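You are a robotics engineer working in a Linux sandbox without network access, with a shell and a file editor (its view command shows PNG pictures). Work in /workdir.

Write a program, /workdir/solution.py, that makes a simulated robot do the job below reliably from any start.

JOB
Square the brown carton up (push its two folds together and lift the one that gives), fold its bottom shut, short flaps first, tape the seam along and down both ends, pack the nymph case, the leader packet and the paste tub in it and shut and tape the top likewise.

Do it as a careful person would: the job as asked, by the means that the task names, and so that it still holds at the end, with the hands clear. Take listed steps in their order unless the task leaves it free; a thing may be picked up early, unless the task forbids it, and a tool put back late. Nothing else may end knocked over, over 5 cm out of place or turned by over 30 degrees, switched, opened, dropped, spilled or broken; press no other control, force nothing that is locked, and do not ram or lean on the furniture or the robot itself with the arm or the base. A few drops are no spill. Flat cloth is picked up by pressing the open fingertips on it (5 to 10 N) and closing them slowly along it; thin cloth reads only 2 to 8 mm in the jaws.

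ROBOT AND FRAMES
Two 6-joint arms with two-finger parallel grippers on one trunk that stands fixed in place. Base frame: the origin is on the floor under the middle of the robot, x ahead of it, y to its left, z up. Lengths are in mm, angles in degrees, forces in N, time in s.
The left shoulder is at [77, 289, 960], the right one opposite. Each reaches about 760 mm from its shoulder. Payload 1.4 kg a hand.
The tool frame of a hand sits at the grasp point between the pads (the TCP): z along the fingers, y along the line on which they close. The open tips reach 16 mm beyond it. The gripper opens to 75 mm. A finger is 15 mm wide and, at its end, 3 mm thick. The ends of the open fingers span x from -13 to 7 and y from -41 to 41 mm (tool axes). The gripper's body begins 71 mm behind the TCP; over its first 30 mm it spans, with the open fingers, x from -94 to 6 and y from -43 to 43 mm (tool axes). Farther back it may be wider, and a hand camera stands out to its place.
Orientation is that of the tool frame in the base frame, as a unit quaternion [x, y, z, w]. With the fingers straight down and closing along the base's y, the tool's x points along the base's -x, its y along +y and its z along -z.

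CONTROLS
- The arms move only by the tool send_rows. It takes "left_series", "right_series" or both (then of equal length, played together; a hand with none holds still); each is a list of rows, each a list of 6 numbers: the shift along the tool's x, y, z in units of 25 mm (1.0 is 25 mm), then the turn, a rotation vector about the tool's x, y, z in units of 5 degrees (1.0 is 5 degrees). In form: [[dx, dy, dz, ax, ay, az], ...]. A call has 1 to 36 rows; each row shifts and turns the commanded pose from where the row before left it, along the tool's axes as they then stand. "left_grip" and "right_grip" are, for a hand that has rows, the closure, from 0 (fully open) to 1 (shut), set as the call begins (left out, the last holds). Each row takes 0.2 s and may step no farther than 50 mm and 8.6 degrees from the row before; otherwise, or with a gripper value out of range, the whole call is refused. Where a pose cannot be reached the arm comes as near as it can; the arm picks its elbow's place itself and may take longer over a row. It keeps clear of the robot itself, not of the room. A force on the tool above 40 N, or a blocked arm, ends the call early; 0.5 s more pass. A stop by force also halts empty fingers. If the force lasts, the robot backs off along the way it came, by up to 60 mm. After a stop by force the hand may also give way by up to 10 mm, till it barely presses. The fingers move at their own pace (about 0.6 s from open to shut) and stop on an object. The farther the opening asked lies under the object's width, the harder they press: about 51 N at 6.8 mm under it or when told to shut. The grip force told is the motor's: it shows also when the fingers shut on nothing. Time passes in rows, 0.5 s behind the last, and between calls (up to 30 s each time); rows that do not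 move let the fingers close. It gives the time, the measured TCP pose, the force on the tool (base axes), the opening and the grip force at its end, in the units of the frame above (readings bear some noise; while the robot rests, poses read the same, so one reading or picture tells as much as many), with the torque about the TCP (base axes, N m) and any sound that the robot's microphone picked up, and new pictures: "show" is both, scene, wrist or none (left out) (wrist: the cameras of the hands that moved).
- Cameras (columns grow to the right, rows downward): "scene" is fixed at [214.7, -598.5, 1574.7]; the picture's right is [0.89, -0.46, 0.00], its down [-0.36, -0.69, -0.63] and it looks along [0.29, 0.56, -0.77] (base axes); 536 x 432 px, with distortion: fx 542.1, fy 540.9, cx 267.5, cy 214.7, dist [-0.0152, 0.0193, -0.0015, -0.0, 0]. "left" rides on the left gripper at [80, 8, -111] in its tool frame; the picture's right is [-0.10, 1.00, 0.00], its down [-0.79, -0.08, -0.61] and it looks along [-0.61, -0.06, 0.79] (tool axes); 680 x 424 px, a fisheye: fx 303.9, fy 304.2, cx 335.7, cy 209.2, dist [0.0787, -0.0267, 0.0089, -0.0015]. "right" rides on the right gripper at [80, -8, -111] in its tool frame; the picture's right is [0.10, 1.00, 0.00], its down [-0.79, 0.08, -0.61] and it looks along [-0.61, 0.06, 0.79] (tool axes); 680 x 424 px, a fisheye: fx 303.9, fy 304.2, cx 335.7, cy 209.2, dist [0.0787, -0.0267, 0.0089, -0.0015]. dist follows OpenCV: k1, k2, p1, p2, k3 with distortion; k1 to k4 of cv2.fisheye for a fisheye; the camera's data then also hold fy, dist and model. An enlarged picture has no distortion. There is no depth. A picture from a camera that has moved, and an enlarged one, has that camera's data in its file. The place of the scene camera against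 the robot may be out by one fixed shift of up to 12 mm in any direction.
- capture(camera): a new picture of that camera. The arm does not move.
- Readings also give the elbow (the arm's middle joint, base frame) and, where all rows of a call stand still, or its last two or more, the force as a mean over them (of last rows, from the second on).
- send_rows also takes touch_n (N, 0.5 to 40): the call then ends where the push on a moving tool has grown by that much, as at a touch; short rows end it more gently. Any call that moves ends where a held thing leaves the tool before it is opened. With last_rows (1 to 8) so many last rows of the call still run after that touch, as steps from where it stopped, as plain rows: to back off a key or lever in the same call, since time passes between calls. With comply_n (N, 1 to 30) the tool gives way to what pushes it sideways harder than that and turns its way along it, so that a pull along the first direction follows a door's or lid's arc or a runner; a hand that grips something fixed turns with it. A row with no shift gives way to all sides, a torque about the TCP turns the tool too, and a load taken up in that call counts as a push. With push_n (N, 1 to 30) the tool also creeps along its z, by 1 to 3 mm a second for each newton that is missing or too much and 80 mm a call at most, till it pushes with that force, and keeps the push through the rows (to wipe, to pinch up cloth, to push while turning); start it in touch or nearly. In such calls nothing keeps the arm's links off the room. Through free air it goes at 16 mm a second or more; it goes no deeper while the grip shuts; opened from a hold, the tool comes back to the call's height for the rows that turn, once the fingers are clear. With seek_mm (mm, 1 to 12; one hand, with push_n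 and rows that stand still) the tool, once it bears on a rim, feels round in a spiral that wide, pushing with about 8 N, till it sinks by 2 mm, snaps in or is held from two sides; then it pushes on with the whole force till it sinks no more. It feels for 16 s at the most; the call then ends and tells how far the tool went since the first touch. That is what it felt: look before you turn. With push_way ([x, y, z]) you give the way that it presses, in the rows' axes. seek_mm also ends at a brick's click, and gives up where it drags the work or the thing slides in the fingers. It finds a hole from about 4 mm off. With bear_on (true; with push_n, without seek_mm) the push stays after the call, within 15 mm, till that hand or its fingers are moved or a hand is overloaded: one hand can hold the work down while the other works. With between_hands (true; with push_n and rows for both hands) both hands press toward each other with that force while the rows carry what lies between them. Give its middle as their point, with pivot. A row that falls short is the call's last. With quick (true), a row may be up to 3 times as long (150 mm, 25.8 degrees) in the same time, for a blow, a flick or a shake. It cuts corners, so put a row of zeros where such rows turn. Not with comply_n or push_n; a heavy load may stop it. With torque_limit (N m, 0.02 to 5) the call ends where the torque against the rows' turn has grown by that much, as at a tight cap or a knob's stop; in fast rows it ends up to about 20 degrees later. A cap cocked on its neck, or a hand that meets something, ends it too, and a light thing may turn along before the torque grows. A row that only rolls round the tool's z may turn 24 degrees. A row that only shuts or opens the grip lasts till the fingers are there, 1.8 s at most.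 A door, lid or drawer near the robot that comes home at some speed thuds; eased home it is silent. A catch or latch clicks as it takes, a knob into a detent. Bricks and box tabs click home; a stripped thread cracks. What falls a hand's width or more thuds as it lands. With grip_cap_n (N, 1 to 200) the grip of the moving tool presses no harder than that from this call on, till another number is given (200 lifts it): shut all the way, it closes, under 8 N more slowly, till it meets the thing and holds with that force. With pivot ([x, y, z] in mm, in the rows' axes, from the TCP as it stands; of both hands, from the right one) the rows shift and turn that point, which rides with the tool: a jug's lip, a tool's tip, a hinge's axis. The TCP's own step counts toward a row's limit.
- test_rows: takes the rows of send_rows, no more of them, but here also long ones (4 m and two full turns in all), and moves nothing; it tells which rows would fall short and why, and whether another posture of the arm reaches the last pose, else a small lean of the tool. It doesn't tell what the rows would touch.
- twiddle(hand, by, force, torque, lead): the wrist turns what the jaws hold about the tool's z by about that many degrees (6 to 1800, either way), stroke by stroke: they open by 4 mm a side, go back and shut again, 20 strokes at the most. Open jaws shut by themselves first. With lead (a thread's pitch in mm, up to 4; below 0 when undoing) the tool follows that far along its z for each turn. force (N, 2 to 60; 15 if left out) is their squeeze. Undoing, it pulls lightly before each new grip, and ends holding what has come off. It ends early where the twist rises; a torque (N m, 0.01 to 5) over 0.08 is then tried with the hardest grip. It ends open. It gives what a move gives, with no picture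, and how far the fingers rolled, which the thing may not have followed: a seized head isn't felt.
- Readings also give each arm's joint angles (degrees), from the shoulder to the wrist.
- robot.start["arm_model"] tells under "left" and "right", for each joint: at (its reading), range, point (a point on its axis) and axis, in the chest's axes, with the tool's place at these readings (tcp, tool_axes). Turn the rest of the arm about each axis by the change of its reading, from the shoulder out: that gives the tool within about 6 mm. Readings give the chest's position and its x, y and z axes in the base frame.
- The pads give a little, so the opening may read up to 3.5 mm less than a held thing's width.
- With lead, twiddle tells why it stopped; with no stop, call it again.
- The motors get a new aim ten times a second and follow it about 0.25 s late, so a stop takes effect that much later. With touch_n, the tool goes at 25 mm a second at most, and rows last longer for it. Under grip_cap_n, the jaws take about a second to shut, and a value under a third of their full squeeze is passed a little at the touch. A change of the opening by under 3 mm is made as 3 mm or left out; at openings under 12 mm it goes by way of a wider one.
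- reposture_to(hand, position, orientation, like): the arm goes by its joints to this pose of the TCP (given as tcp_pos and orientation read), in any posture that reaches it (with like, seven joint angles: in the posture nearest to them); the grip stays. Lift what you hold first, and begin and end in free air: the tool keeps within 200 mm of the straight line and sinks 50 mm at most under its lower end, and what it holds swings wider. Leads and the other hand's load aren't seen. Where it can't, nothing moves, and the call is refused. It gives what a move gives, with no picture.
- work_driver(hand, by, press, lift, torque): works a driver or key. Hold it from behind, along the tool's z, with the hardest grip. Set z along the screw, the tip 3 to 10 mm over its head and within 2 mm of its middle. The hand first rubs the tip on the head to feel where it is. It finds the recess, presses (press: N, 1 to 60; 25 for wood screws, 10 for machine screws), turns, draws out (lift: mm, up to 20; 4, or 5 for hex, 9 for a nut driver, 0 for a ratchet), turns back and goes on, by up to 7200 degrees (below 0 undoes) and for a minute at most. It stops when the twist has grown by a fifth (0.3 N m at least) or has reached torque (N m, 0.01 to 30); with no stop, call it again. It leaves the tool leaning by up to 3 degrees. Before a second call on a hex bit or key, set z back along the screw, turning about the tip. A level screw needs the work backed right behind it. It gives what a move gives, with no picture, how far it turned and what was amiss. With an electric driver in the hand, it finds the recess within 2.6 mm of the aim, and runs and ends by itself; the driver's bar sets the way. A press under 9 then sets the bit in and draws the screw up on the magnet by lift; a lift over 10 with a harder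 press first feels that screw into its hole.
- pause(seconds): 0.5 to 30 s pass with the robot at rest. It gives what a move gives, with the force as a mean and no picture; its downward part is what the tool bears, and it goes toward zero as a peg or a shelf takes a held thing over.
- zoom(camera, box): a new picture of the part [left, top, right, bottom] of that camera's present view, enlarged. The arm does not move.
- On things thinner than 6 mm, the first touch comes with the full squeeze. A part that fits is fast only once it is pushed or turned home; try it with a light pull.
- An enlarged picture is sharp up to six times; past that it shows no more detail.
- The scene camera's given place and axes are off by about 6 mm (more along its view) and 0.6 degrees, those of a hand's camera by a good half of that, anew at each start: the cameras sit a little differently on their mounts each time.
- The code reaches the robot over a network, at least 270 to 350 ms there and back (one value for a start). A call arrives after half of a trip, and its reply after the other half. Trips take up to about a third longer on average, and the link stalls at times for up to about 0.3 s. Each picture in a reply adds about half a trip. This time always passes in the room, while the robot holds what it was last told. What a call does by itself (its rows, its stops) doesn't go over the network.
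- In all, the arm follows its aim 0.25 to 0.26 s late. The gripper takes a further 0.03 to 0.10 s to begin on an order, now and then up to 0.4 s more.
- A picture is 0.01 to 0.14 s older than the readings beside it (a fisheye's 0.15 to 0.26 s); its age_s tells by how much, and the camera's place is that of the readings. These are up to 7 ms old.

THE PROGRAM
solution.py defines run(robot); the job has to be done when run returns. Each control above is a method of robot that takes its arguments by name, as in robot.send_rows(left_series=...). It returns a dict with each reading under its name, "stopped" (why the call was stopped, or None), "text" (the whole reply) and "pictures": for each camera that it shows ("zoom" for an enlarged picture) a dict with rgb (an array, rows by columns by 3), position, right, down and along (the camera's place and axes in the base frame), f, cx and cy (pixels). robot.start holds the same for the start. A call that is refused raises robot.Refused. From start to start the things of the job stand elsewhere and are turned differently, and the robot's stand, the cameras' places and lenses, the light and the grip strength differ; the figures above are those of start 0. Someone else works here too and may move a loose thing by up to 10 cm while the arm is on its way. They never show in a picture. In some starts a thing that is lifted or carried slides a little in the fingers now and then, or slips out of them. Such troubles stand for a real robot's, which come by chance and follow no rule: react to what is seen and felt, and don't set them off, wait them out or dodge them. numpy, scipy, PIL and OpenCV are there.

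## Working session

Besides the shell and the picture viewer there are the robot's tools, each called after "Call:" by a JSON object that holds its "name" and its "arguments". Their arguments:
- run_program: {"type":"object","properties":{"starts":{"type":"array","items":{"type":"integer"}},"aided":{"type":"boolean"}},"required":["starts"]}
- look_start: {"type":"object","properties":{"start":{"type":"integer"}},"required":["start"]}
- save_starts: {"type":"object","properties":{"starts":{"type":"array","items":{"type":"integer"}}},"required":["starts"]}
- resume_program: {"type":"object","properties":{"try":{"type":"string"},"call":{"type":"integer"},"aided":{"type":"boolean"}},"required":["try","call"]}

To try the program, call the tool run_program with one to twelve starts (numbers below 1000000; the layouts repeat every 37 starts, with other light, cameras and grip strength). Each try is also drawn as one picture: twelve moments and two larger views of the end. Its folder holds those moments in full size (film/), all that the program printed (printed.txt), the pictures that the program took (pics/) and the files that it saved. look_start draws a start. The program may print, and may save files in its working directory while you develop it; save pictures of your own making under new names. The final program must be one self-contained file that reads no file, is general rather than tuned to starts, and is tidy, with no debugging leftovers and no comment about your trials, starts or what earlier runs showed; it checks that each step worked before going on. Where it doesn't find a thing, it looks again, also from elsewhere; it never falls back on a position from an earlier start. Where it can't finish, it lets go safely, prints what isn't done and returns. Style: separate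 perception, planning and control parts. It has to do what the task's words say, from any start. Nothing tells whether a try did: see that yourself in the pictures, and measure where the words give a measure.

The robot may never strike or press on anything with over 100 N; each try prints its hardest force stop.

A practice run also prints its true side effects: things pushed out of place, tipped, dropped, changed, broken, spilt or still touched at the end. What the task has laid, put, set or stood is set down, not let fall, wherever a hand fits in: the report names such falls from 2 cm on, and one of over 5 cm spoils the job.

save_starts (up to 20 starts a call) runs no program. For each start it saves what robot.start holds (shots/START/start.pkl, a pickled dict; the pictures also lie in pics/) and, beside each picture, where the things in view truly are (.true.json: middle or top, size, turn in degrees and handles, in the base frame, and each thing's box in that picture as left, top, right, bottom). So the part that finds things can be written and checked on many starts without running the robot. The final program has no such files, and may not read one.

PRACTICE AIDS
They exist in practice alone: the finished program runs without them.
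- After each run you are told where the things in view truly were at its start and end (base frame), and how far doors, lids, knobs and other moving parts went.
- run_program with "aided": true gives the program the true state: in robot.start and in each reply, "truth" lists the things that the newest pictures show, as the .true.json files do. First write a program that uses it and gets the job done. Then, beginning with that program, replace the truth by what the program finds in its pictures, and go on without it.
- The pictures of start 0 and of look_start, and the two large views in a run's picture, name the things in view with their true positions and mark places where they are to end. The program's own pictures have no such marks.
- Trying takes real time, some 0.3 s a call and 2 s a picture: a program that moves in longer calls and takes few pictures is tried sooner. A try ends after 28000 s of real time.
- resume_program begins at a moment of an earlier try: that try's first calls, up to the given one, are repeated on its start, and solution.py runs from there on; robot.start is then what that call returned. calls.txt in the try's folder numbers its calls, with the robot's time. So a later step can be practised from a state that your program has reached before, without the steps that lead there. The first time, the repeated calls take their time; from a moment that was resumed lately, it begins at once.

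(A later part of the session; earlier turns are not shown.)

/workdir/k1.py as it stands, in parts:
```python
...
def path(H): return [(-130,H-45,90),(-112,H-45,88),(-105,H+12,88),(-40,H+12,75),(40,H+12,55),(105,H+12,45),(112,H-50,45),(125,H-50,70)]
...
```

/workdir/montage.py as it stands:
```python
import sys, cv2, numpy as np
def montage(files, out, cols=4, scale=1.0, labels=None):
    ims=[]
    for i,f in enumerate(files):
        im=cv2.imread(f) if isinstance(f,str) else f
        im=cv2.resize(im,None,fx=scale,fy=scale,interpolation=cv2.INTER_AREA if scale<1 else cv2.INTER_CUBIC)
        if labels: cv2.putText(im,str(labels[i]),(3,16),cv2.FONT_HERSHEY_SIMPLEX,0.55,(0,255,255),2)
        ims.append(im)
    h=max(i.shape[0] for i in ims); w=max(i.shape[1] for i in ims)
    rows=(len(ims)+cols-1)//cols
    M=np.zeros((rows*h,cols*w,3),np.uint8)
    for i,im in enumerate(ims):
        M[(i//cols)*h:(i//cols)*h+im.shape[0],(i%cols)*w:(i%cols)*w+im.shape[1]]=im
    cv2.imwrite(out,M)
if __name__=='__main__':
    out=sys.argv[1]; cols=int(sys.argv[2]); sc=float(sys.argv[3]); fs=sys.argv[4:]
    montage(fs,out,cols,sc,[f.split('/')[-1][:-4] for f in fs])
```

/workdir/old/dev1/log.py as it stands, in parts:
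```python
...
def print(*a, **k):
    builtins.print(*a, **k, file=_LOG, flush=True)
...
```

View /workdir/view/a.png

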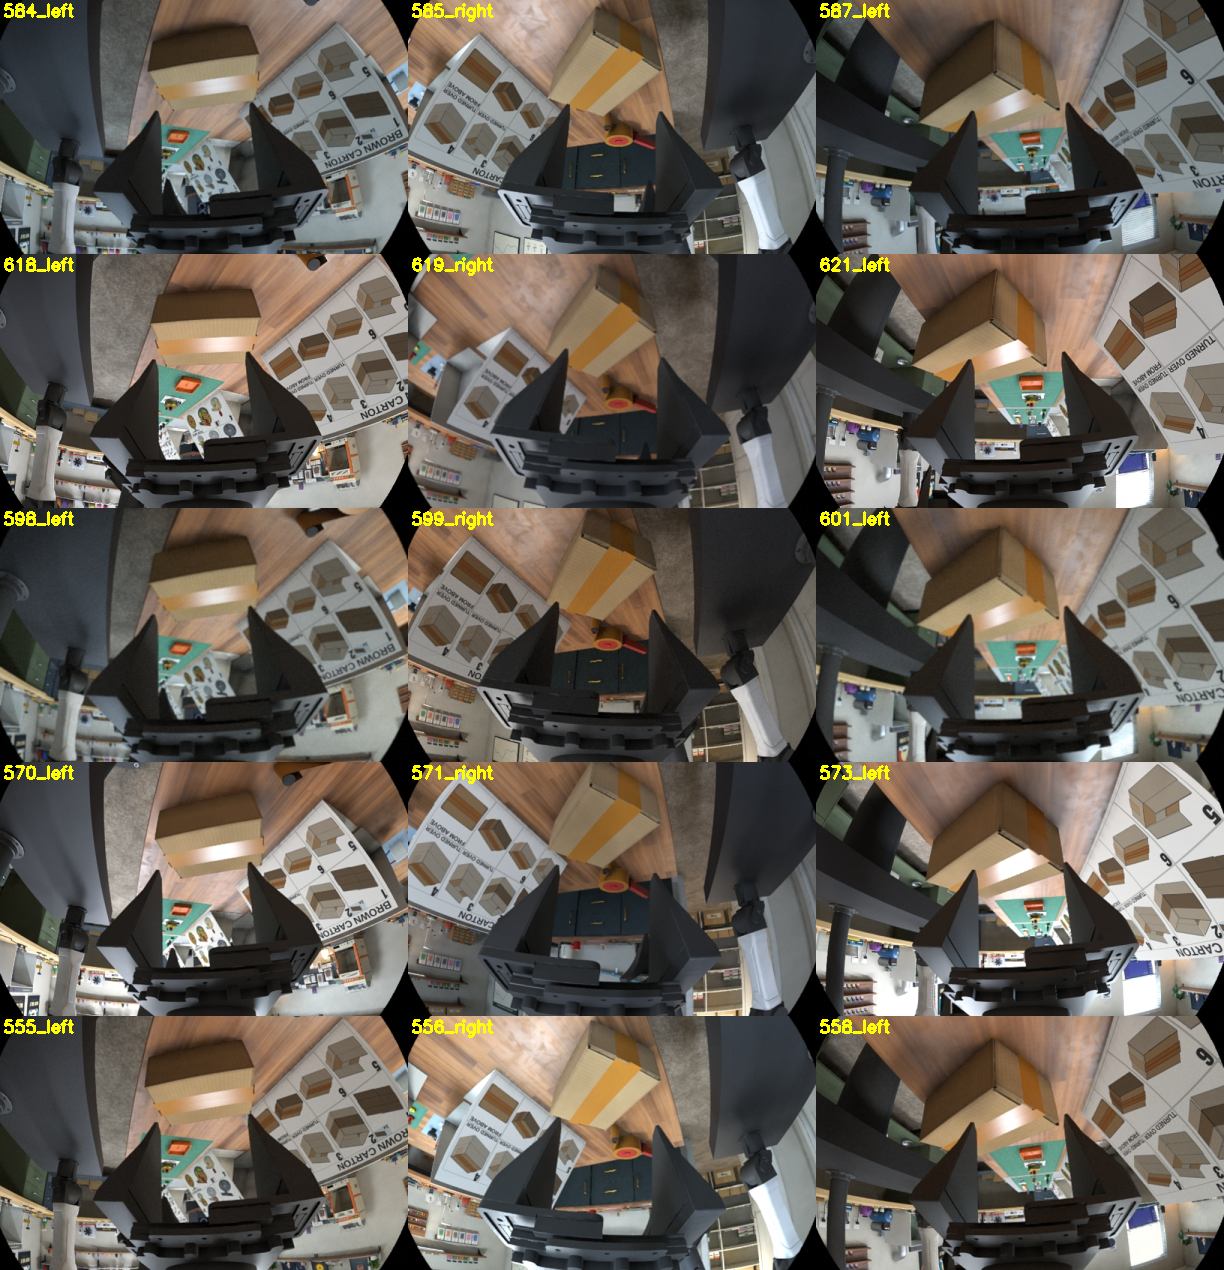

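View /workdir/view/b.png

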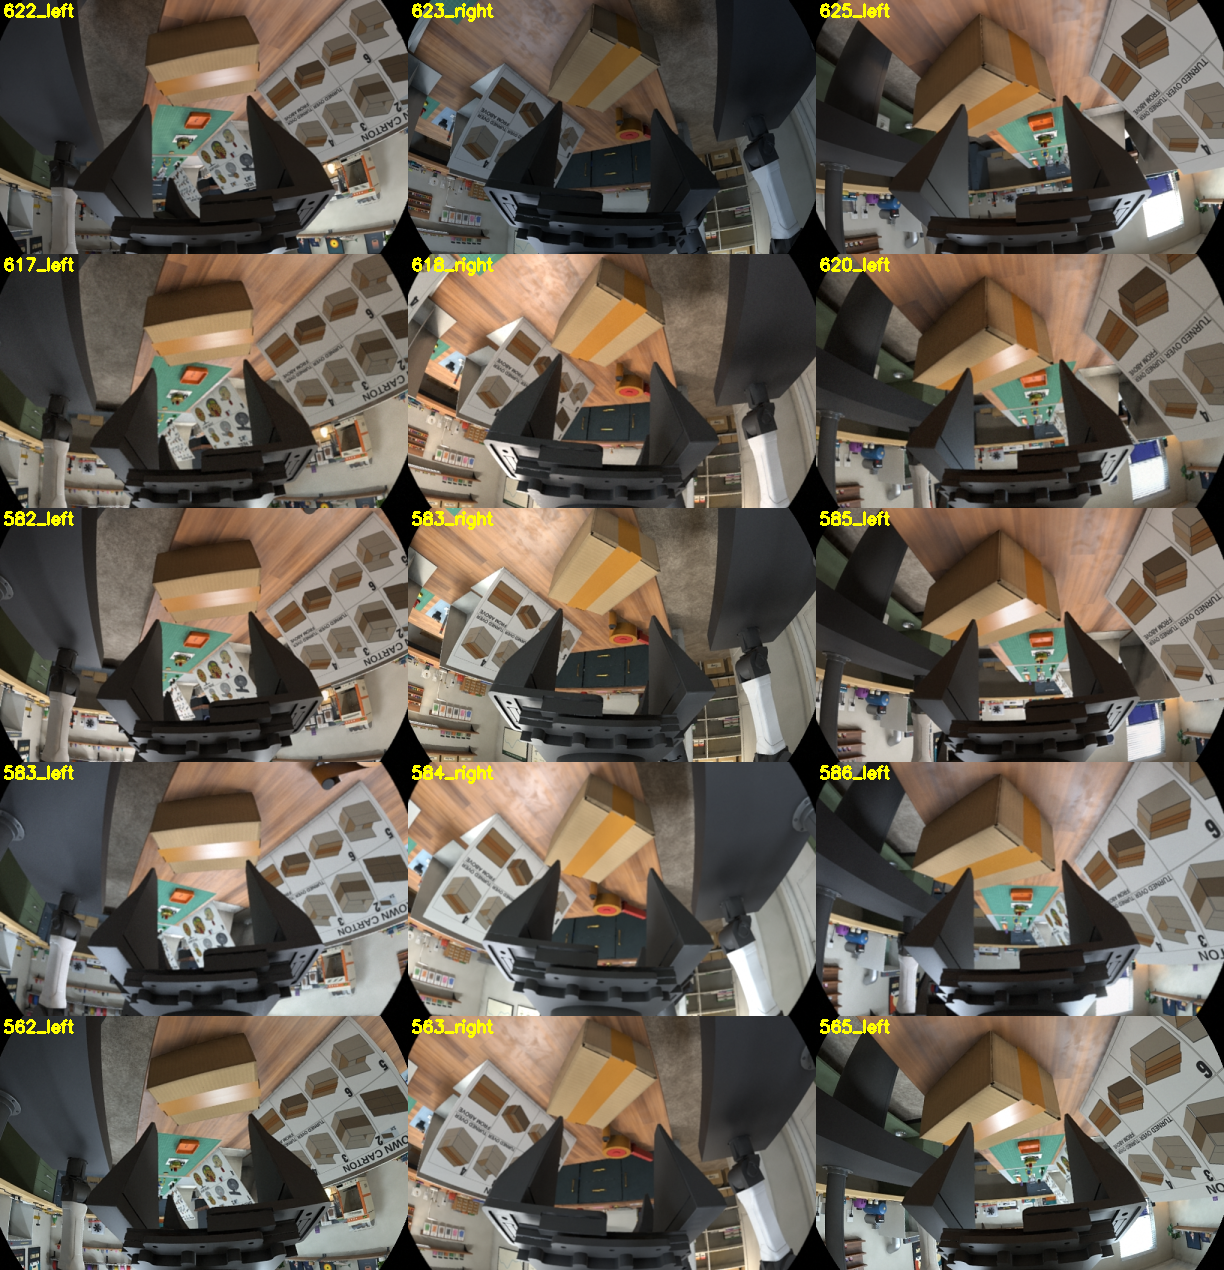

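```bash
cd /workdir; for s in 384 385 387 388 390 391 392 394 395 396; do echo "== $s"; cat runs/107_start$s/printed.txt | tail -3; wc -l runs/107_start$s/calls.txt; ls runs/107_start$s/pics/*.png | wc -l; done; head -20 runs/107_start384/calls.txt; ls runs/107_start384/pics/*.png | xargs -n1 basename | tr '\n' ' '; ls runs/107_start384/film
```

```text
== 384
The carton is packed, shut and taped at both ends.
553 runs/107_start384/calls.txt
116
== 385
The carton is packed, shut and taped at both ends.
589 runs/107_start385/calls.txt
120
== 387
The carton is packed, shut and taped at both ends.
570 runs/107_start387/calls.txt
118
== 388
The carton is packed, shut and taped at both ends.
542 runs/107_start388/calls.txt
113
== 390
The carton is packed, shut and taped at both ends.
529 runs/107_start390/calls.txt
111
== 391
The carton is packed, shut and taped at both ends.
591 runs/107_start391/calls.txt
127
== 392
The carton is packed, shut and taped at both ends.
586 runs/107_start392/calls.txt
126
== 394
The carton is packed, shut and taped at both ends.
553 runs/107_start394/calls.txt
114
== 395
The carton is packed, shut and taped at both ends.
553 runs/107_start395/calls.txt
120
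== 396
The carton is packed, shut and taped at both ends.
532 runs/107_start396/calls.txt
113
1 4.1 s send_rows
2 4.5 s capture
3 5.2 s capture
4 9.8 s send_rows
5 10.2 s capture
6 10.8 s capture
7 14.3 s send_rows
8 14.7 s capture
9 15.3 s capture
10 26.8 s send_rows
11 27.1 s capture
12 30.2 s send_rows
13 31.4 s send_rows
14 32.5 s send_rows
15 33.0 s capture
16 34.6 s send_rows
17 36.1 s send_rows
18 38.4 s send_rows
19 40.8 s send_rows
20 46.1 s send_rows
000_left.png 000_right.png 000_scene.png 002_left.png 003_right.png 006_left.png 007_right.png 010_left.png 011_right.png 014_right.png 019_right.png 034_right.png 037_right.png 042_right.png 057_right.png 060_right.png 068_right.png 071_right.png 076_right.png 090_right.png 092_left.png 093_right.png 107_left.png 109_right.png 143_left.png 144_right.png 160_left.png 161_right.png 163_left.png 165_left.png 169_left.png 179_left.png 189_left.png 190_right.png 200_left.png 201_right.png 212_left.png 213_right.png 228_left.png 229_right.png 239_left.png 240_right.png 250_left.png 251_right.png 253_left.png 259_left.png 260_right.png 264_left.png 273_right.png 275_right.png 286_right.png 289_right.png 292_right.png 295_right.png 297_right.png 299_right.png 301_right.png 303_right.png 305_right.png 309_right.png 311_right.png 333_left.png 334_right.png 336_left.png 347_left.png 348_right.png 361_left.png 362_right.png 372_left.png 373_right.png 376_right.png 380_right.png 391_right.png 400_left.png 401_right.png 404_right.png 408_right.png 419_right.png 428_left.png 429_right.png 433_right.png 437_right.png 446_right.png 456_left.png 457_right.png 467_left.png 468_right.png 483_left.png 484_right.png 494_left.png 495_right.png 503_left.png 504_right.png 506_left.png 510_left.png 511_right.png 516_left.png 525_right.png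 527_right.png 538_right.png 541_right.png 543_right.png 546_right.png 548_right.png 551_right.png 553_right.png 555_right.png 557_right.png 561_right.png 563_right.png 584_left.png 585_right.png 587_left.png 589_left.png 593_left.png 603_left.png 00_0s.png
01_46s.png
02_88s.png
03_129s.png
04_182s.png
05_309s.png
06_440s.png
07_604s.png
08_827s.png
09_969s.png
10_1135s.png
11_1311s.png
```

View /workdir/runs/107_start384/film.png

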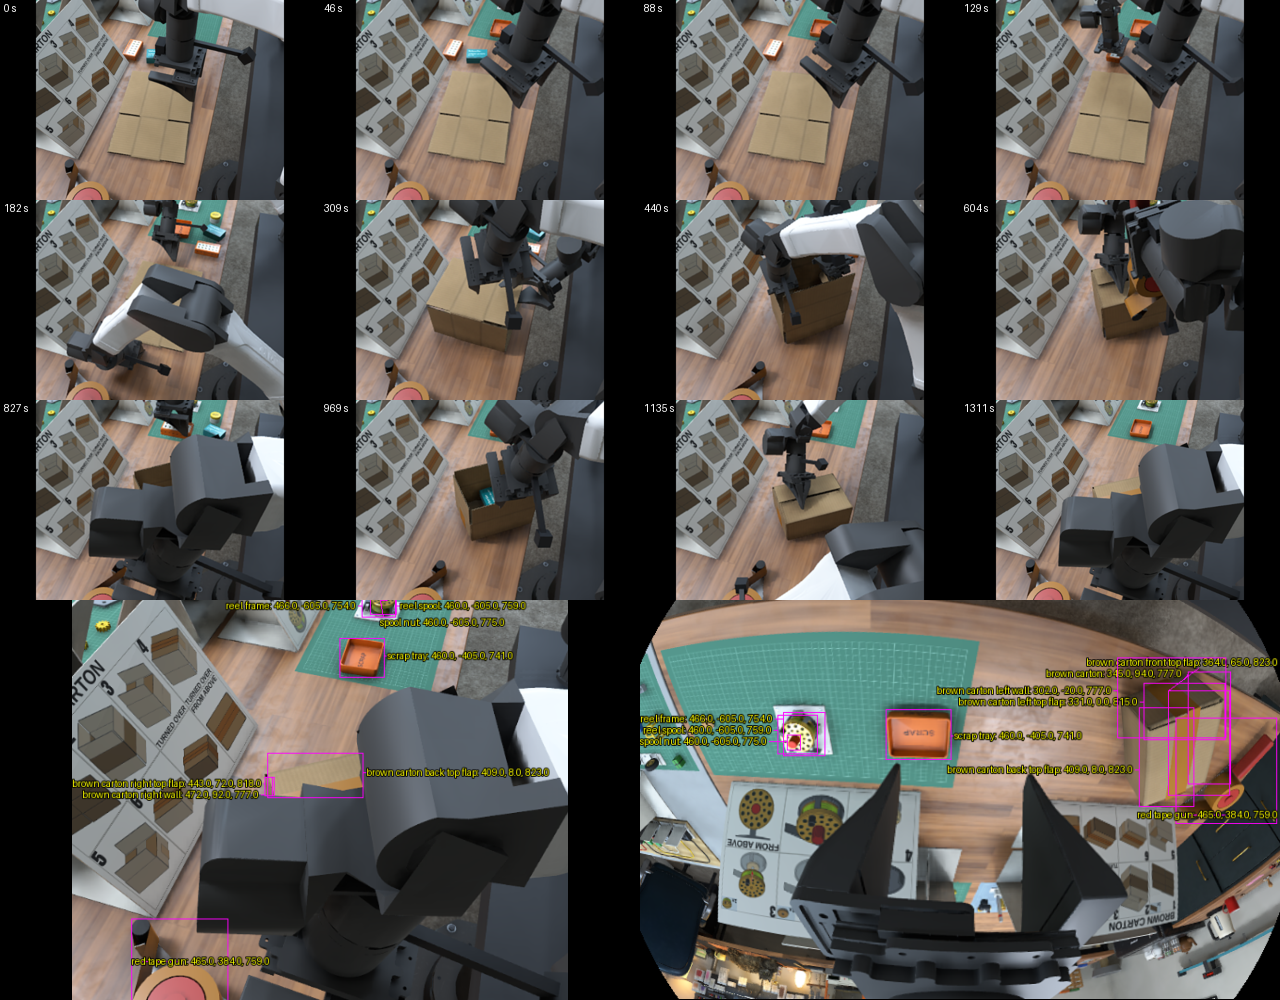

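```bash
cd /workdir; cat > chk107.py <<'EOF'
import glob, os, sys, re
run = sys.argv[1]
bottom, contents = [], []
for d in sorted(glob.glob(f'runs/{run}_start*')):
    P = sorted(glob.glob(d + '/pics/*.png'))[3:]
    s = ''.join(os.path.basename(p).split('_')[1][0] for p in P)
    runs = [m for m in re.finditer('r{9,}', s)]
    print(d, s)
    tape = [m for m in runs if m.start() > 25]
    b = tape[0].end()
    bottom += P[b:b + 3]
    mid = s[b:tape[-1].start()]
    last = [m for m in re.finditer('r{3,}', mid)][-1]
    c = b + last.end()
    contents += P[c:c + 2]
open('view/bottom.txt', 'w').write(' '.join(bottom))
open('view/contents.txt', 'w').write(' '.join(contents))
EOF
python3 chk107.py 107; python3 montage.py view/a.png 6 0.42 $(cat view/bottom.txt); python3 montage.py view/b.png 4 0.55 $(cat view/contents.txt)
```

```text
runs/107_start384 lrlrlrrrrrrrrrrrrlrlrlrlrlllllrlrlrlrlrlrllrlrrrrrrrrrrrrrlrllrlrlrrrrlrrrrlrrrrlrlrlrlrlrllrlrrrrrrrrrrrrrlrllll
runs/107_start385 lrlrlrrrrrrrrrrrrrrlrlrlrlrlllllrlrlrlrlrlrlrllrlrrrrrrrrrrrrrlrllrlrlrrrrlrrrrlrrrrlrlrlrlrlrllrlrrrrrrrrrrrrrlrllll
runs/107_start387 lrlrlrrrrlrlrlrlrlrlrlrlllllrlrlrlrlrlrllrlrrrrrrrrrrrrrlrllrlrlrrrrrlrrrrrlrrrrlrlrlrlrlrlrllrlrrrrrrrrrrrrrlrllll
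runs/107_start388 lrlrlrrrrrrrlrlrlrlrlllllrlrlrlrlrlrlrllrlrrrrrrrrrrrrrlrllrlrlrrrrlrrrrlrrrrlrlrlrlrlrllrlrrrrrrrrrrrrrlrllll
runs/107_start390 lrlrlrrrrrrlrlrlrlrlllllrlrlrlrlrlrllrlrrrrrrrrrrrrrlrllrlrlrrrrrlrrrrlrrrrlrlrlrlrlrllrlrrrrrrrrrrrrrlrllll
runs/107_start391 lrlrlrlrlrlrrrrrrrrrrrrrrrlrlrlrlrlllllrlrlrlrlrlrllrlrrrrrrrrrrrrrlrllrlrlrrrrlrrrrlrrrlrrrrlrlrlrlrllrlrrrrrrrrrrrrrlrllll
runs/107_start392 lrlrlrlrlrlrrrrrrrrrrrrrrrrlrlrlrlrlllllrlrlrlrlrlrlrllrlrrrrrrrrrrrrrlrllrlrlrrrrlrrrrlrrrrlrlrlrlrllrlrrrrrrrrrrrrrlrllll
runs/107_start394 lrlrlrrrrrrrrrrlrlrlrlrlllllrlrlrlrlrlrllrlrrrrrrrrrrrrrlrllrlrlrrrrlrrrrlrrrrlrlrlrlrlrllrlrrrrrrrrrrrrrlrllll
runs/107_start395 lrlrlrlrlrlrrrrrrlrlrlrlrlllllrlrlrlrlrlrlrllrlrrrrrrrrrrrrrlrllrlrlrrrrlrrrrlrrrrlrlrlrlrlrlrllrlrrrrrrrrrrrrrlrllll
runs/107_start396 lrlrlrrrrrrrrlrlrlrlrlllllrlrlrlrlrlrllrlrrrrrrrrrrrrrlrllrlrlrrrrlrrrrrlrrrrlrlrlrlrlrllrlrrrrrrrrrrrrrlrllll
```

View /workdir/view/a.png

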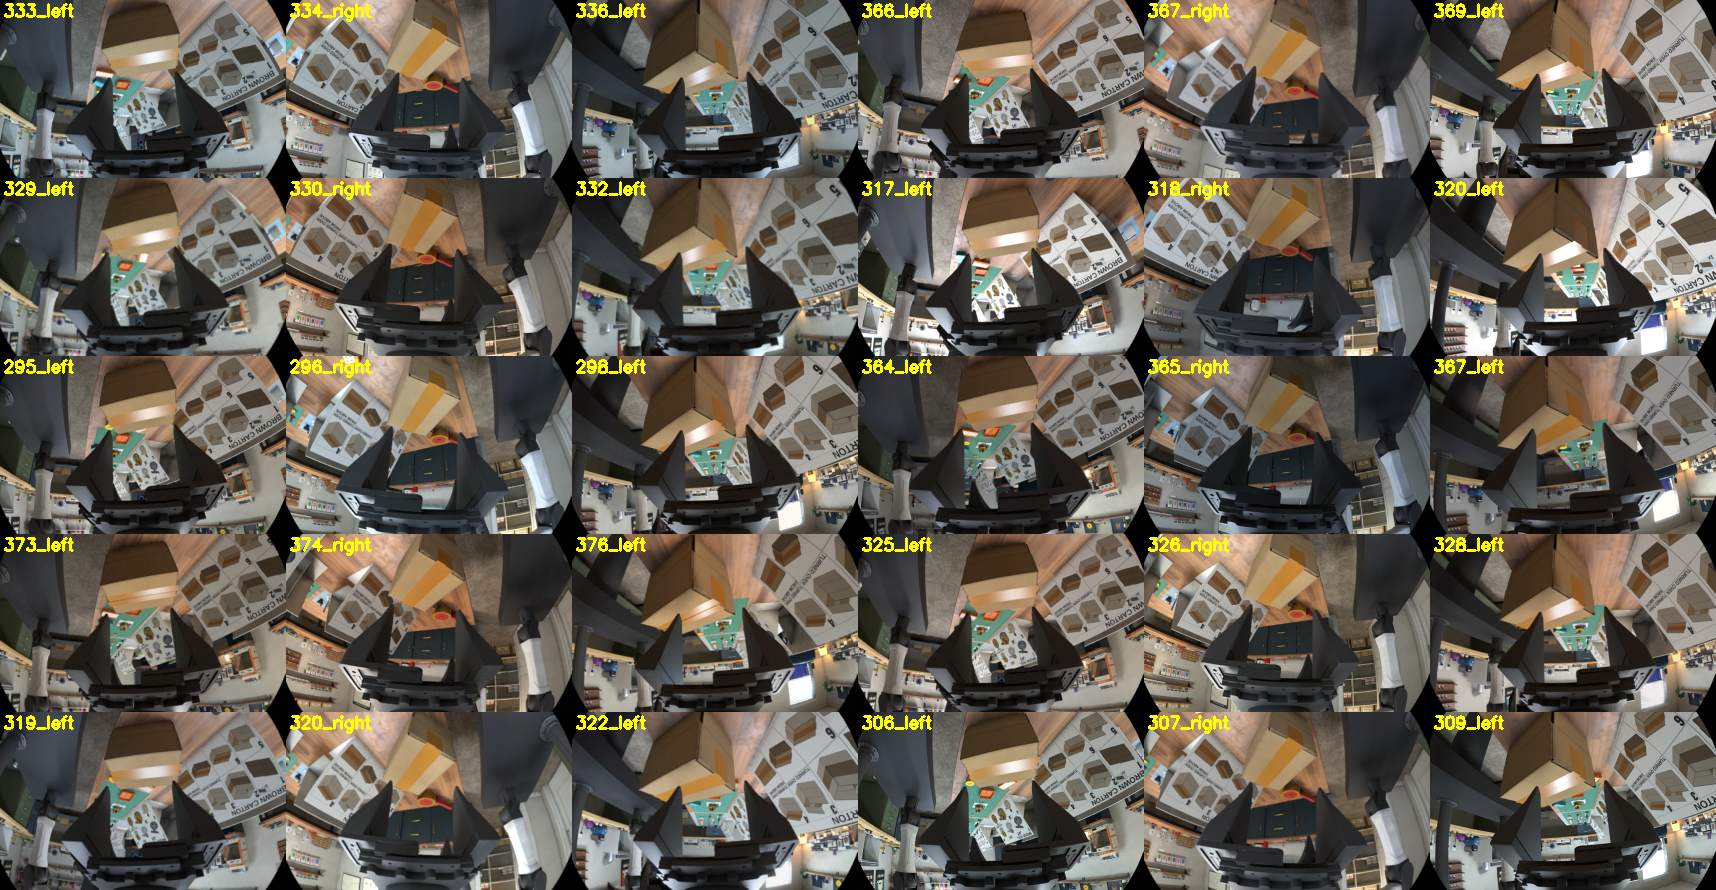

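View /workdir/view/b.png

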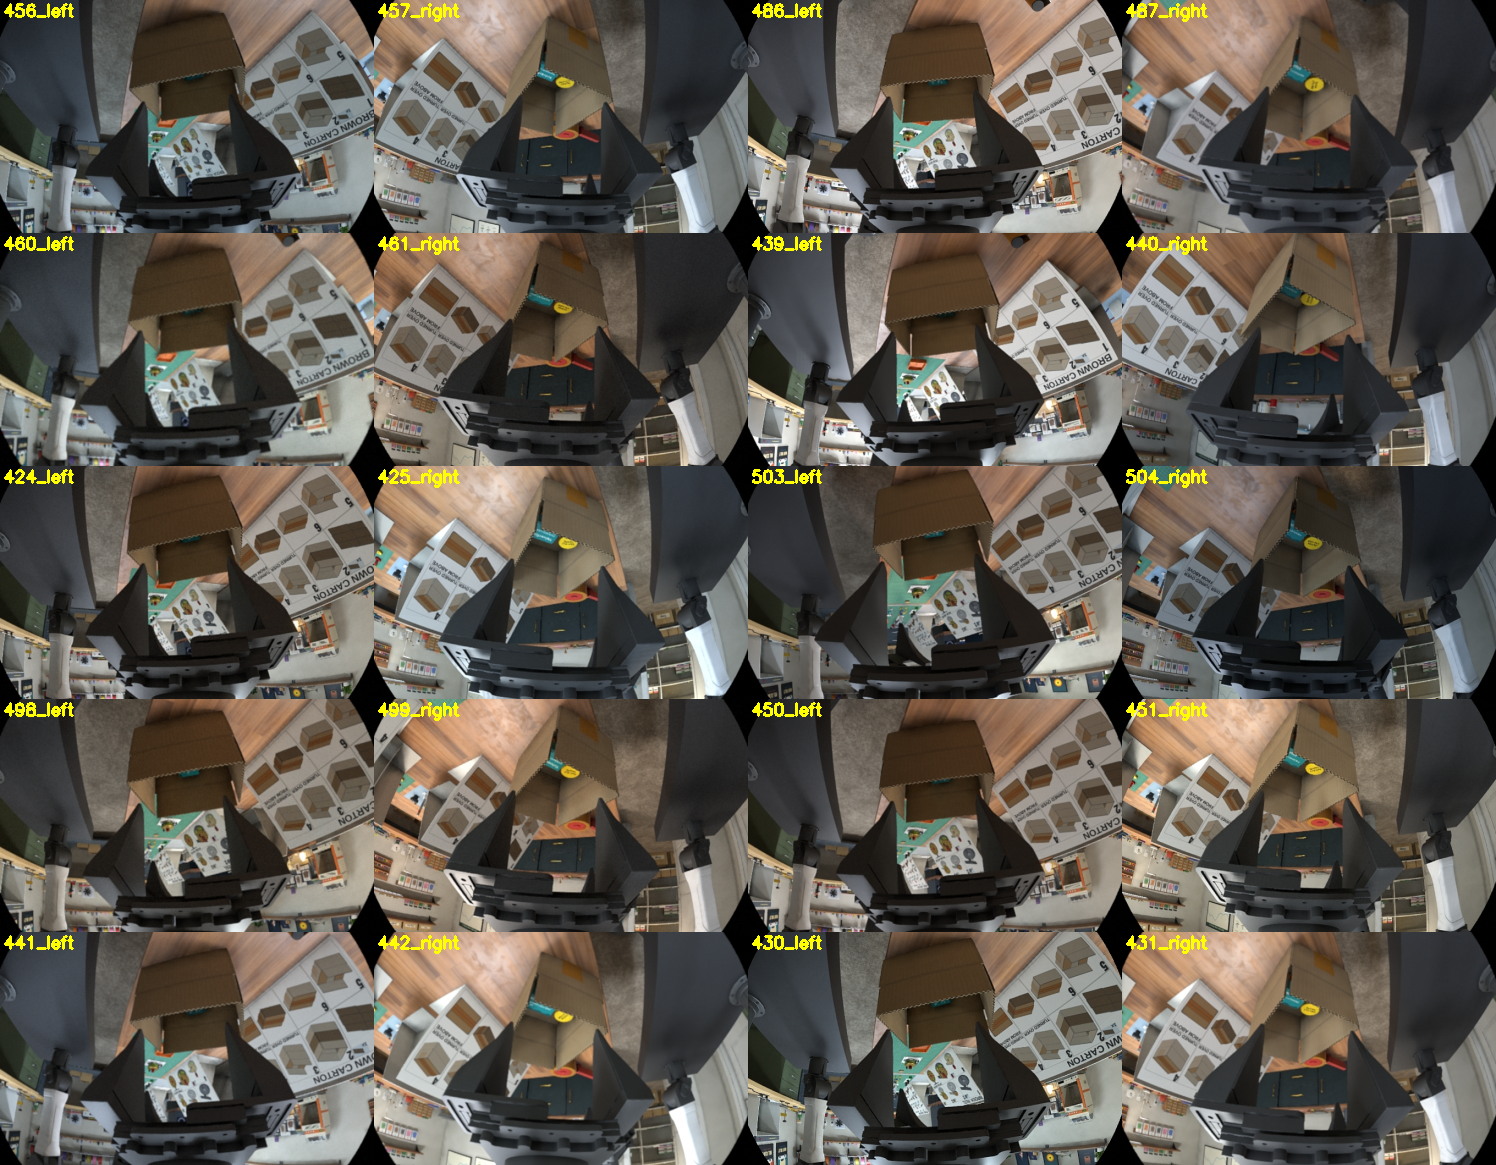

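```bash
cd /workdir; cat >> chk107.py <<'EOF'
case = []
for d in sorted(glob.glob(f'runs/{run}_start*')):
    P = sorted(glob.glob(d + '/pics/*.png'))[3:]
    s = ''.join(os.path.basename(p).split('_')[1][0] for p in P)
    tape = [m for m in re.finditer('r{9,}', s) if m.start() > 25]
    b = tape[0].end()
    first = [m for m in re.finditer('r{3,}', s[b:tape[-1].start()])][0]
    c = b + first.end()
    case += [P[c - 2], P[c - 1], P[c + 1]]
open('view/case.txt', 'w').write(' '.join(case))
EOF
python3 chk107.py 107 >/dev/null; python3 montage.py view/a.png 6 0.45 $(cat view/case.txt); F=$(ls runs/107_start391/pics/*.png | awk -F/ '{split($4,a,"_"); if (a[1]>=400 && a[1]<=504) print}'); echo $F | wc -w; python3 montage.py view/b.png 4 0.55 $F; sed -n 385,480p runs/107_start391/calls.txt | tr '\n' ';'
```

```text
21
385 893.4 s capture;386 896.3 s send_rows;387 897.4 s send_rows;388 898.4 s send_rows;389 898.8 s capture;390 900.3 s send_rows;391 901.7 s send_rows;392 904.0 s send_rows;393 906.1 s send_rows;394 910.8 s send_rows;395 913.3 s send_rows;396 919.0 s send_rows;397 920.1 s send_rows;398 920.4 s capture;399 925.3 s send_rows;400 926.4 s send_rows;401 927.4 s send_rows;402 930.7 s send_rows;403 932.6 s send_rows;404 933.9 s send_rows;405 936.6 s send_rows;406 939.4 s send_rows;407 940.4 s reposture_to;408 940.8 s capture;409 941.5 s capture;410 946.0 s send_rows;411 950.1 s send_rows;412 950.4 s capture;413 953.3 s send_rows;414 954.4 s send_rows;415 955.5 s send_rows;416 955.9 s capture;417 957.3 s send_rows;418 958.8 s send_rows;419 961.3 s send_rows;420 963.3 s send_rows;421 965.7 s send_rows;422 967.0 s send_rows;423 968.3 s send_rows;424 972.6 s send_rows;425 973.7 s reposture_to;426 974.1 s capture;427 974.6 s capture;428 979.0 s send_rows;429 981.6 s send_rows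;430 982.0 s capture;431 984.9 s send_rows;432 985.9 s send_rows;433 987.0 s send_rows;434 987.4 s capture;435 988.8 s send_rows;436 990.3 s send_rows;437 993.0 s send_rows;438 995.1 s send_rows;439 999.1 s send_rows;440 1001.6 s send_rows;441 1005.6 s send_rows;442 1006.7 s send_rows;443 1007.1 s capture;444 1011.9 s send_rows;445 1015.0 s send_rows;446 1016.9 s send_rows;447 1018.1 s send_rows;448 1020.8 s send_rows;449 1024.9 s send_rows;450 1026.1 s reposture_to;451 1026.4 s capture;452 1026.9 s capture;453 1031.6 s send_rows;454 1033.5 s send_rows;455 1034.6 s send_rows;456 1042.7 s send_rows;457 1044.3 s send_rows;458 1065.3 s pause;459 1068.1 s send_rows;460 1069.7 s send_rows;461 1072.2 s send_rows;462 1072.6 s capture;463 1073.1 s capture;464 1079.2 s send_rows;465 1080.8 s send_rows;466 1082.7 s send_rows;467 1083.8 s send_rows;468 1085.4 s send_rows;469 1086.5 s send_rows;470 1087.5 s send_rows;471 1091.7 s send_rows;472 1094.2 s send_rows;473 1097.3 s send_rows;474 1103.2 s pause;475 1105.4 s send_rows;476 1109.5 s send_rows;477 1110.0 s capture;478 1110.6 s capture;479 1116.9 s send_rows;480 1118.4 s send_rows;
```

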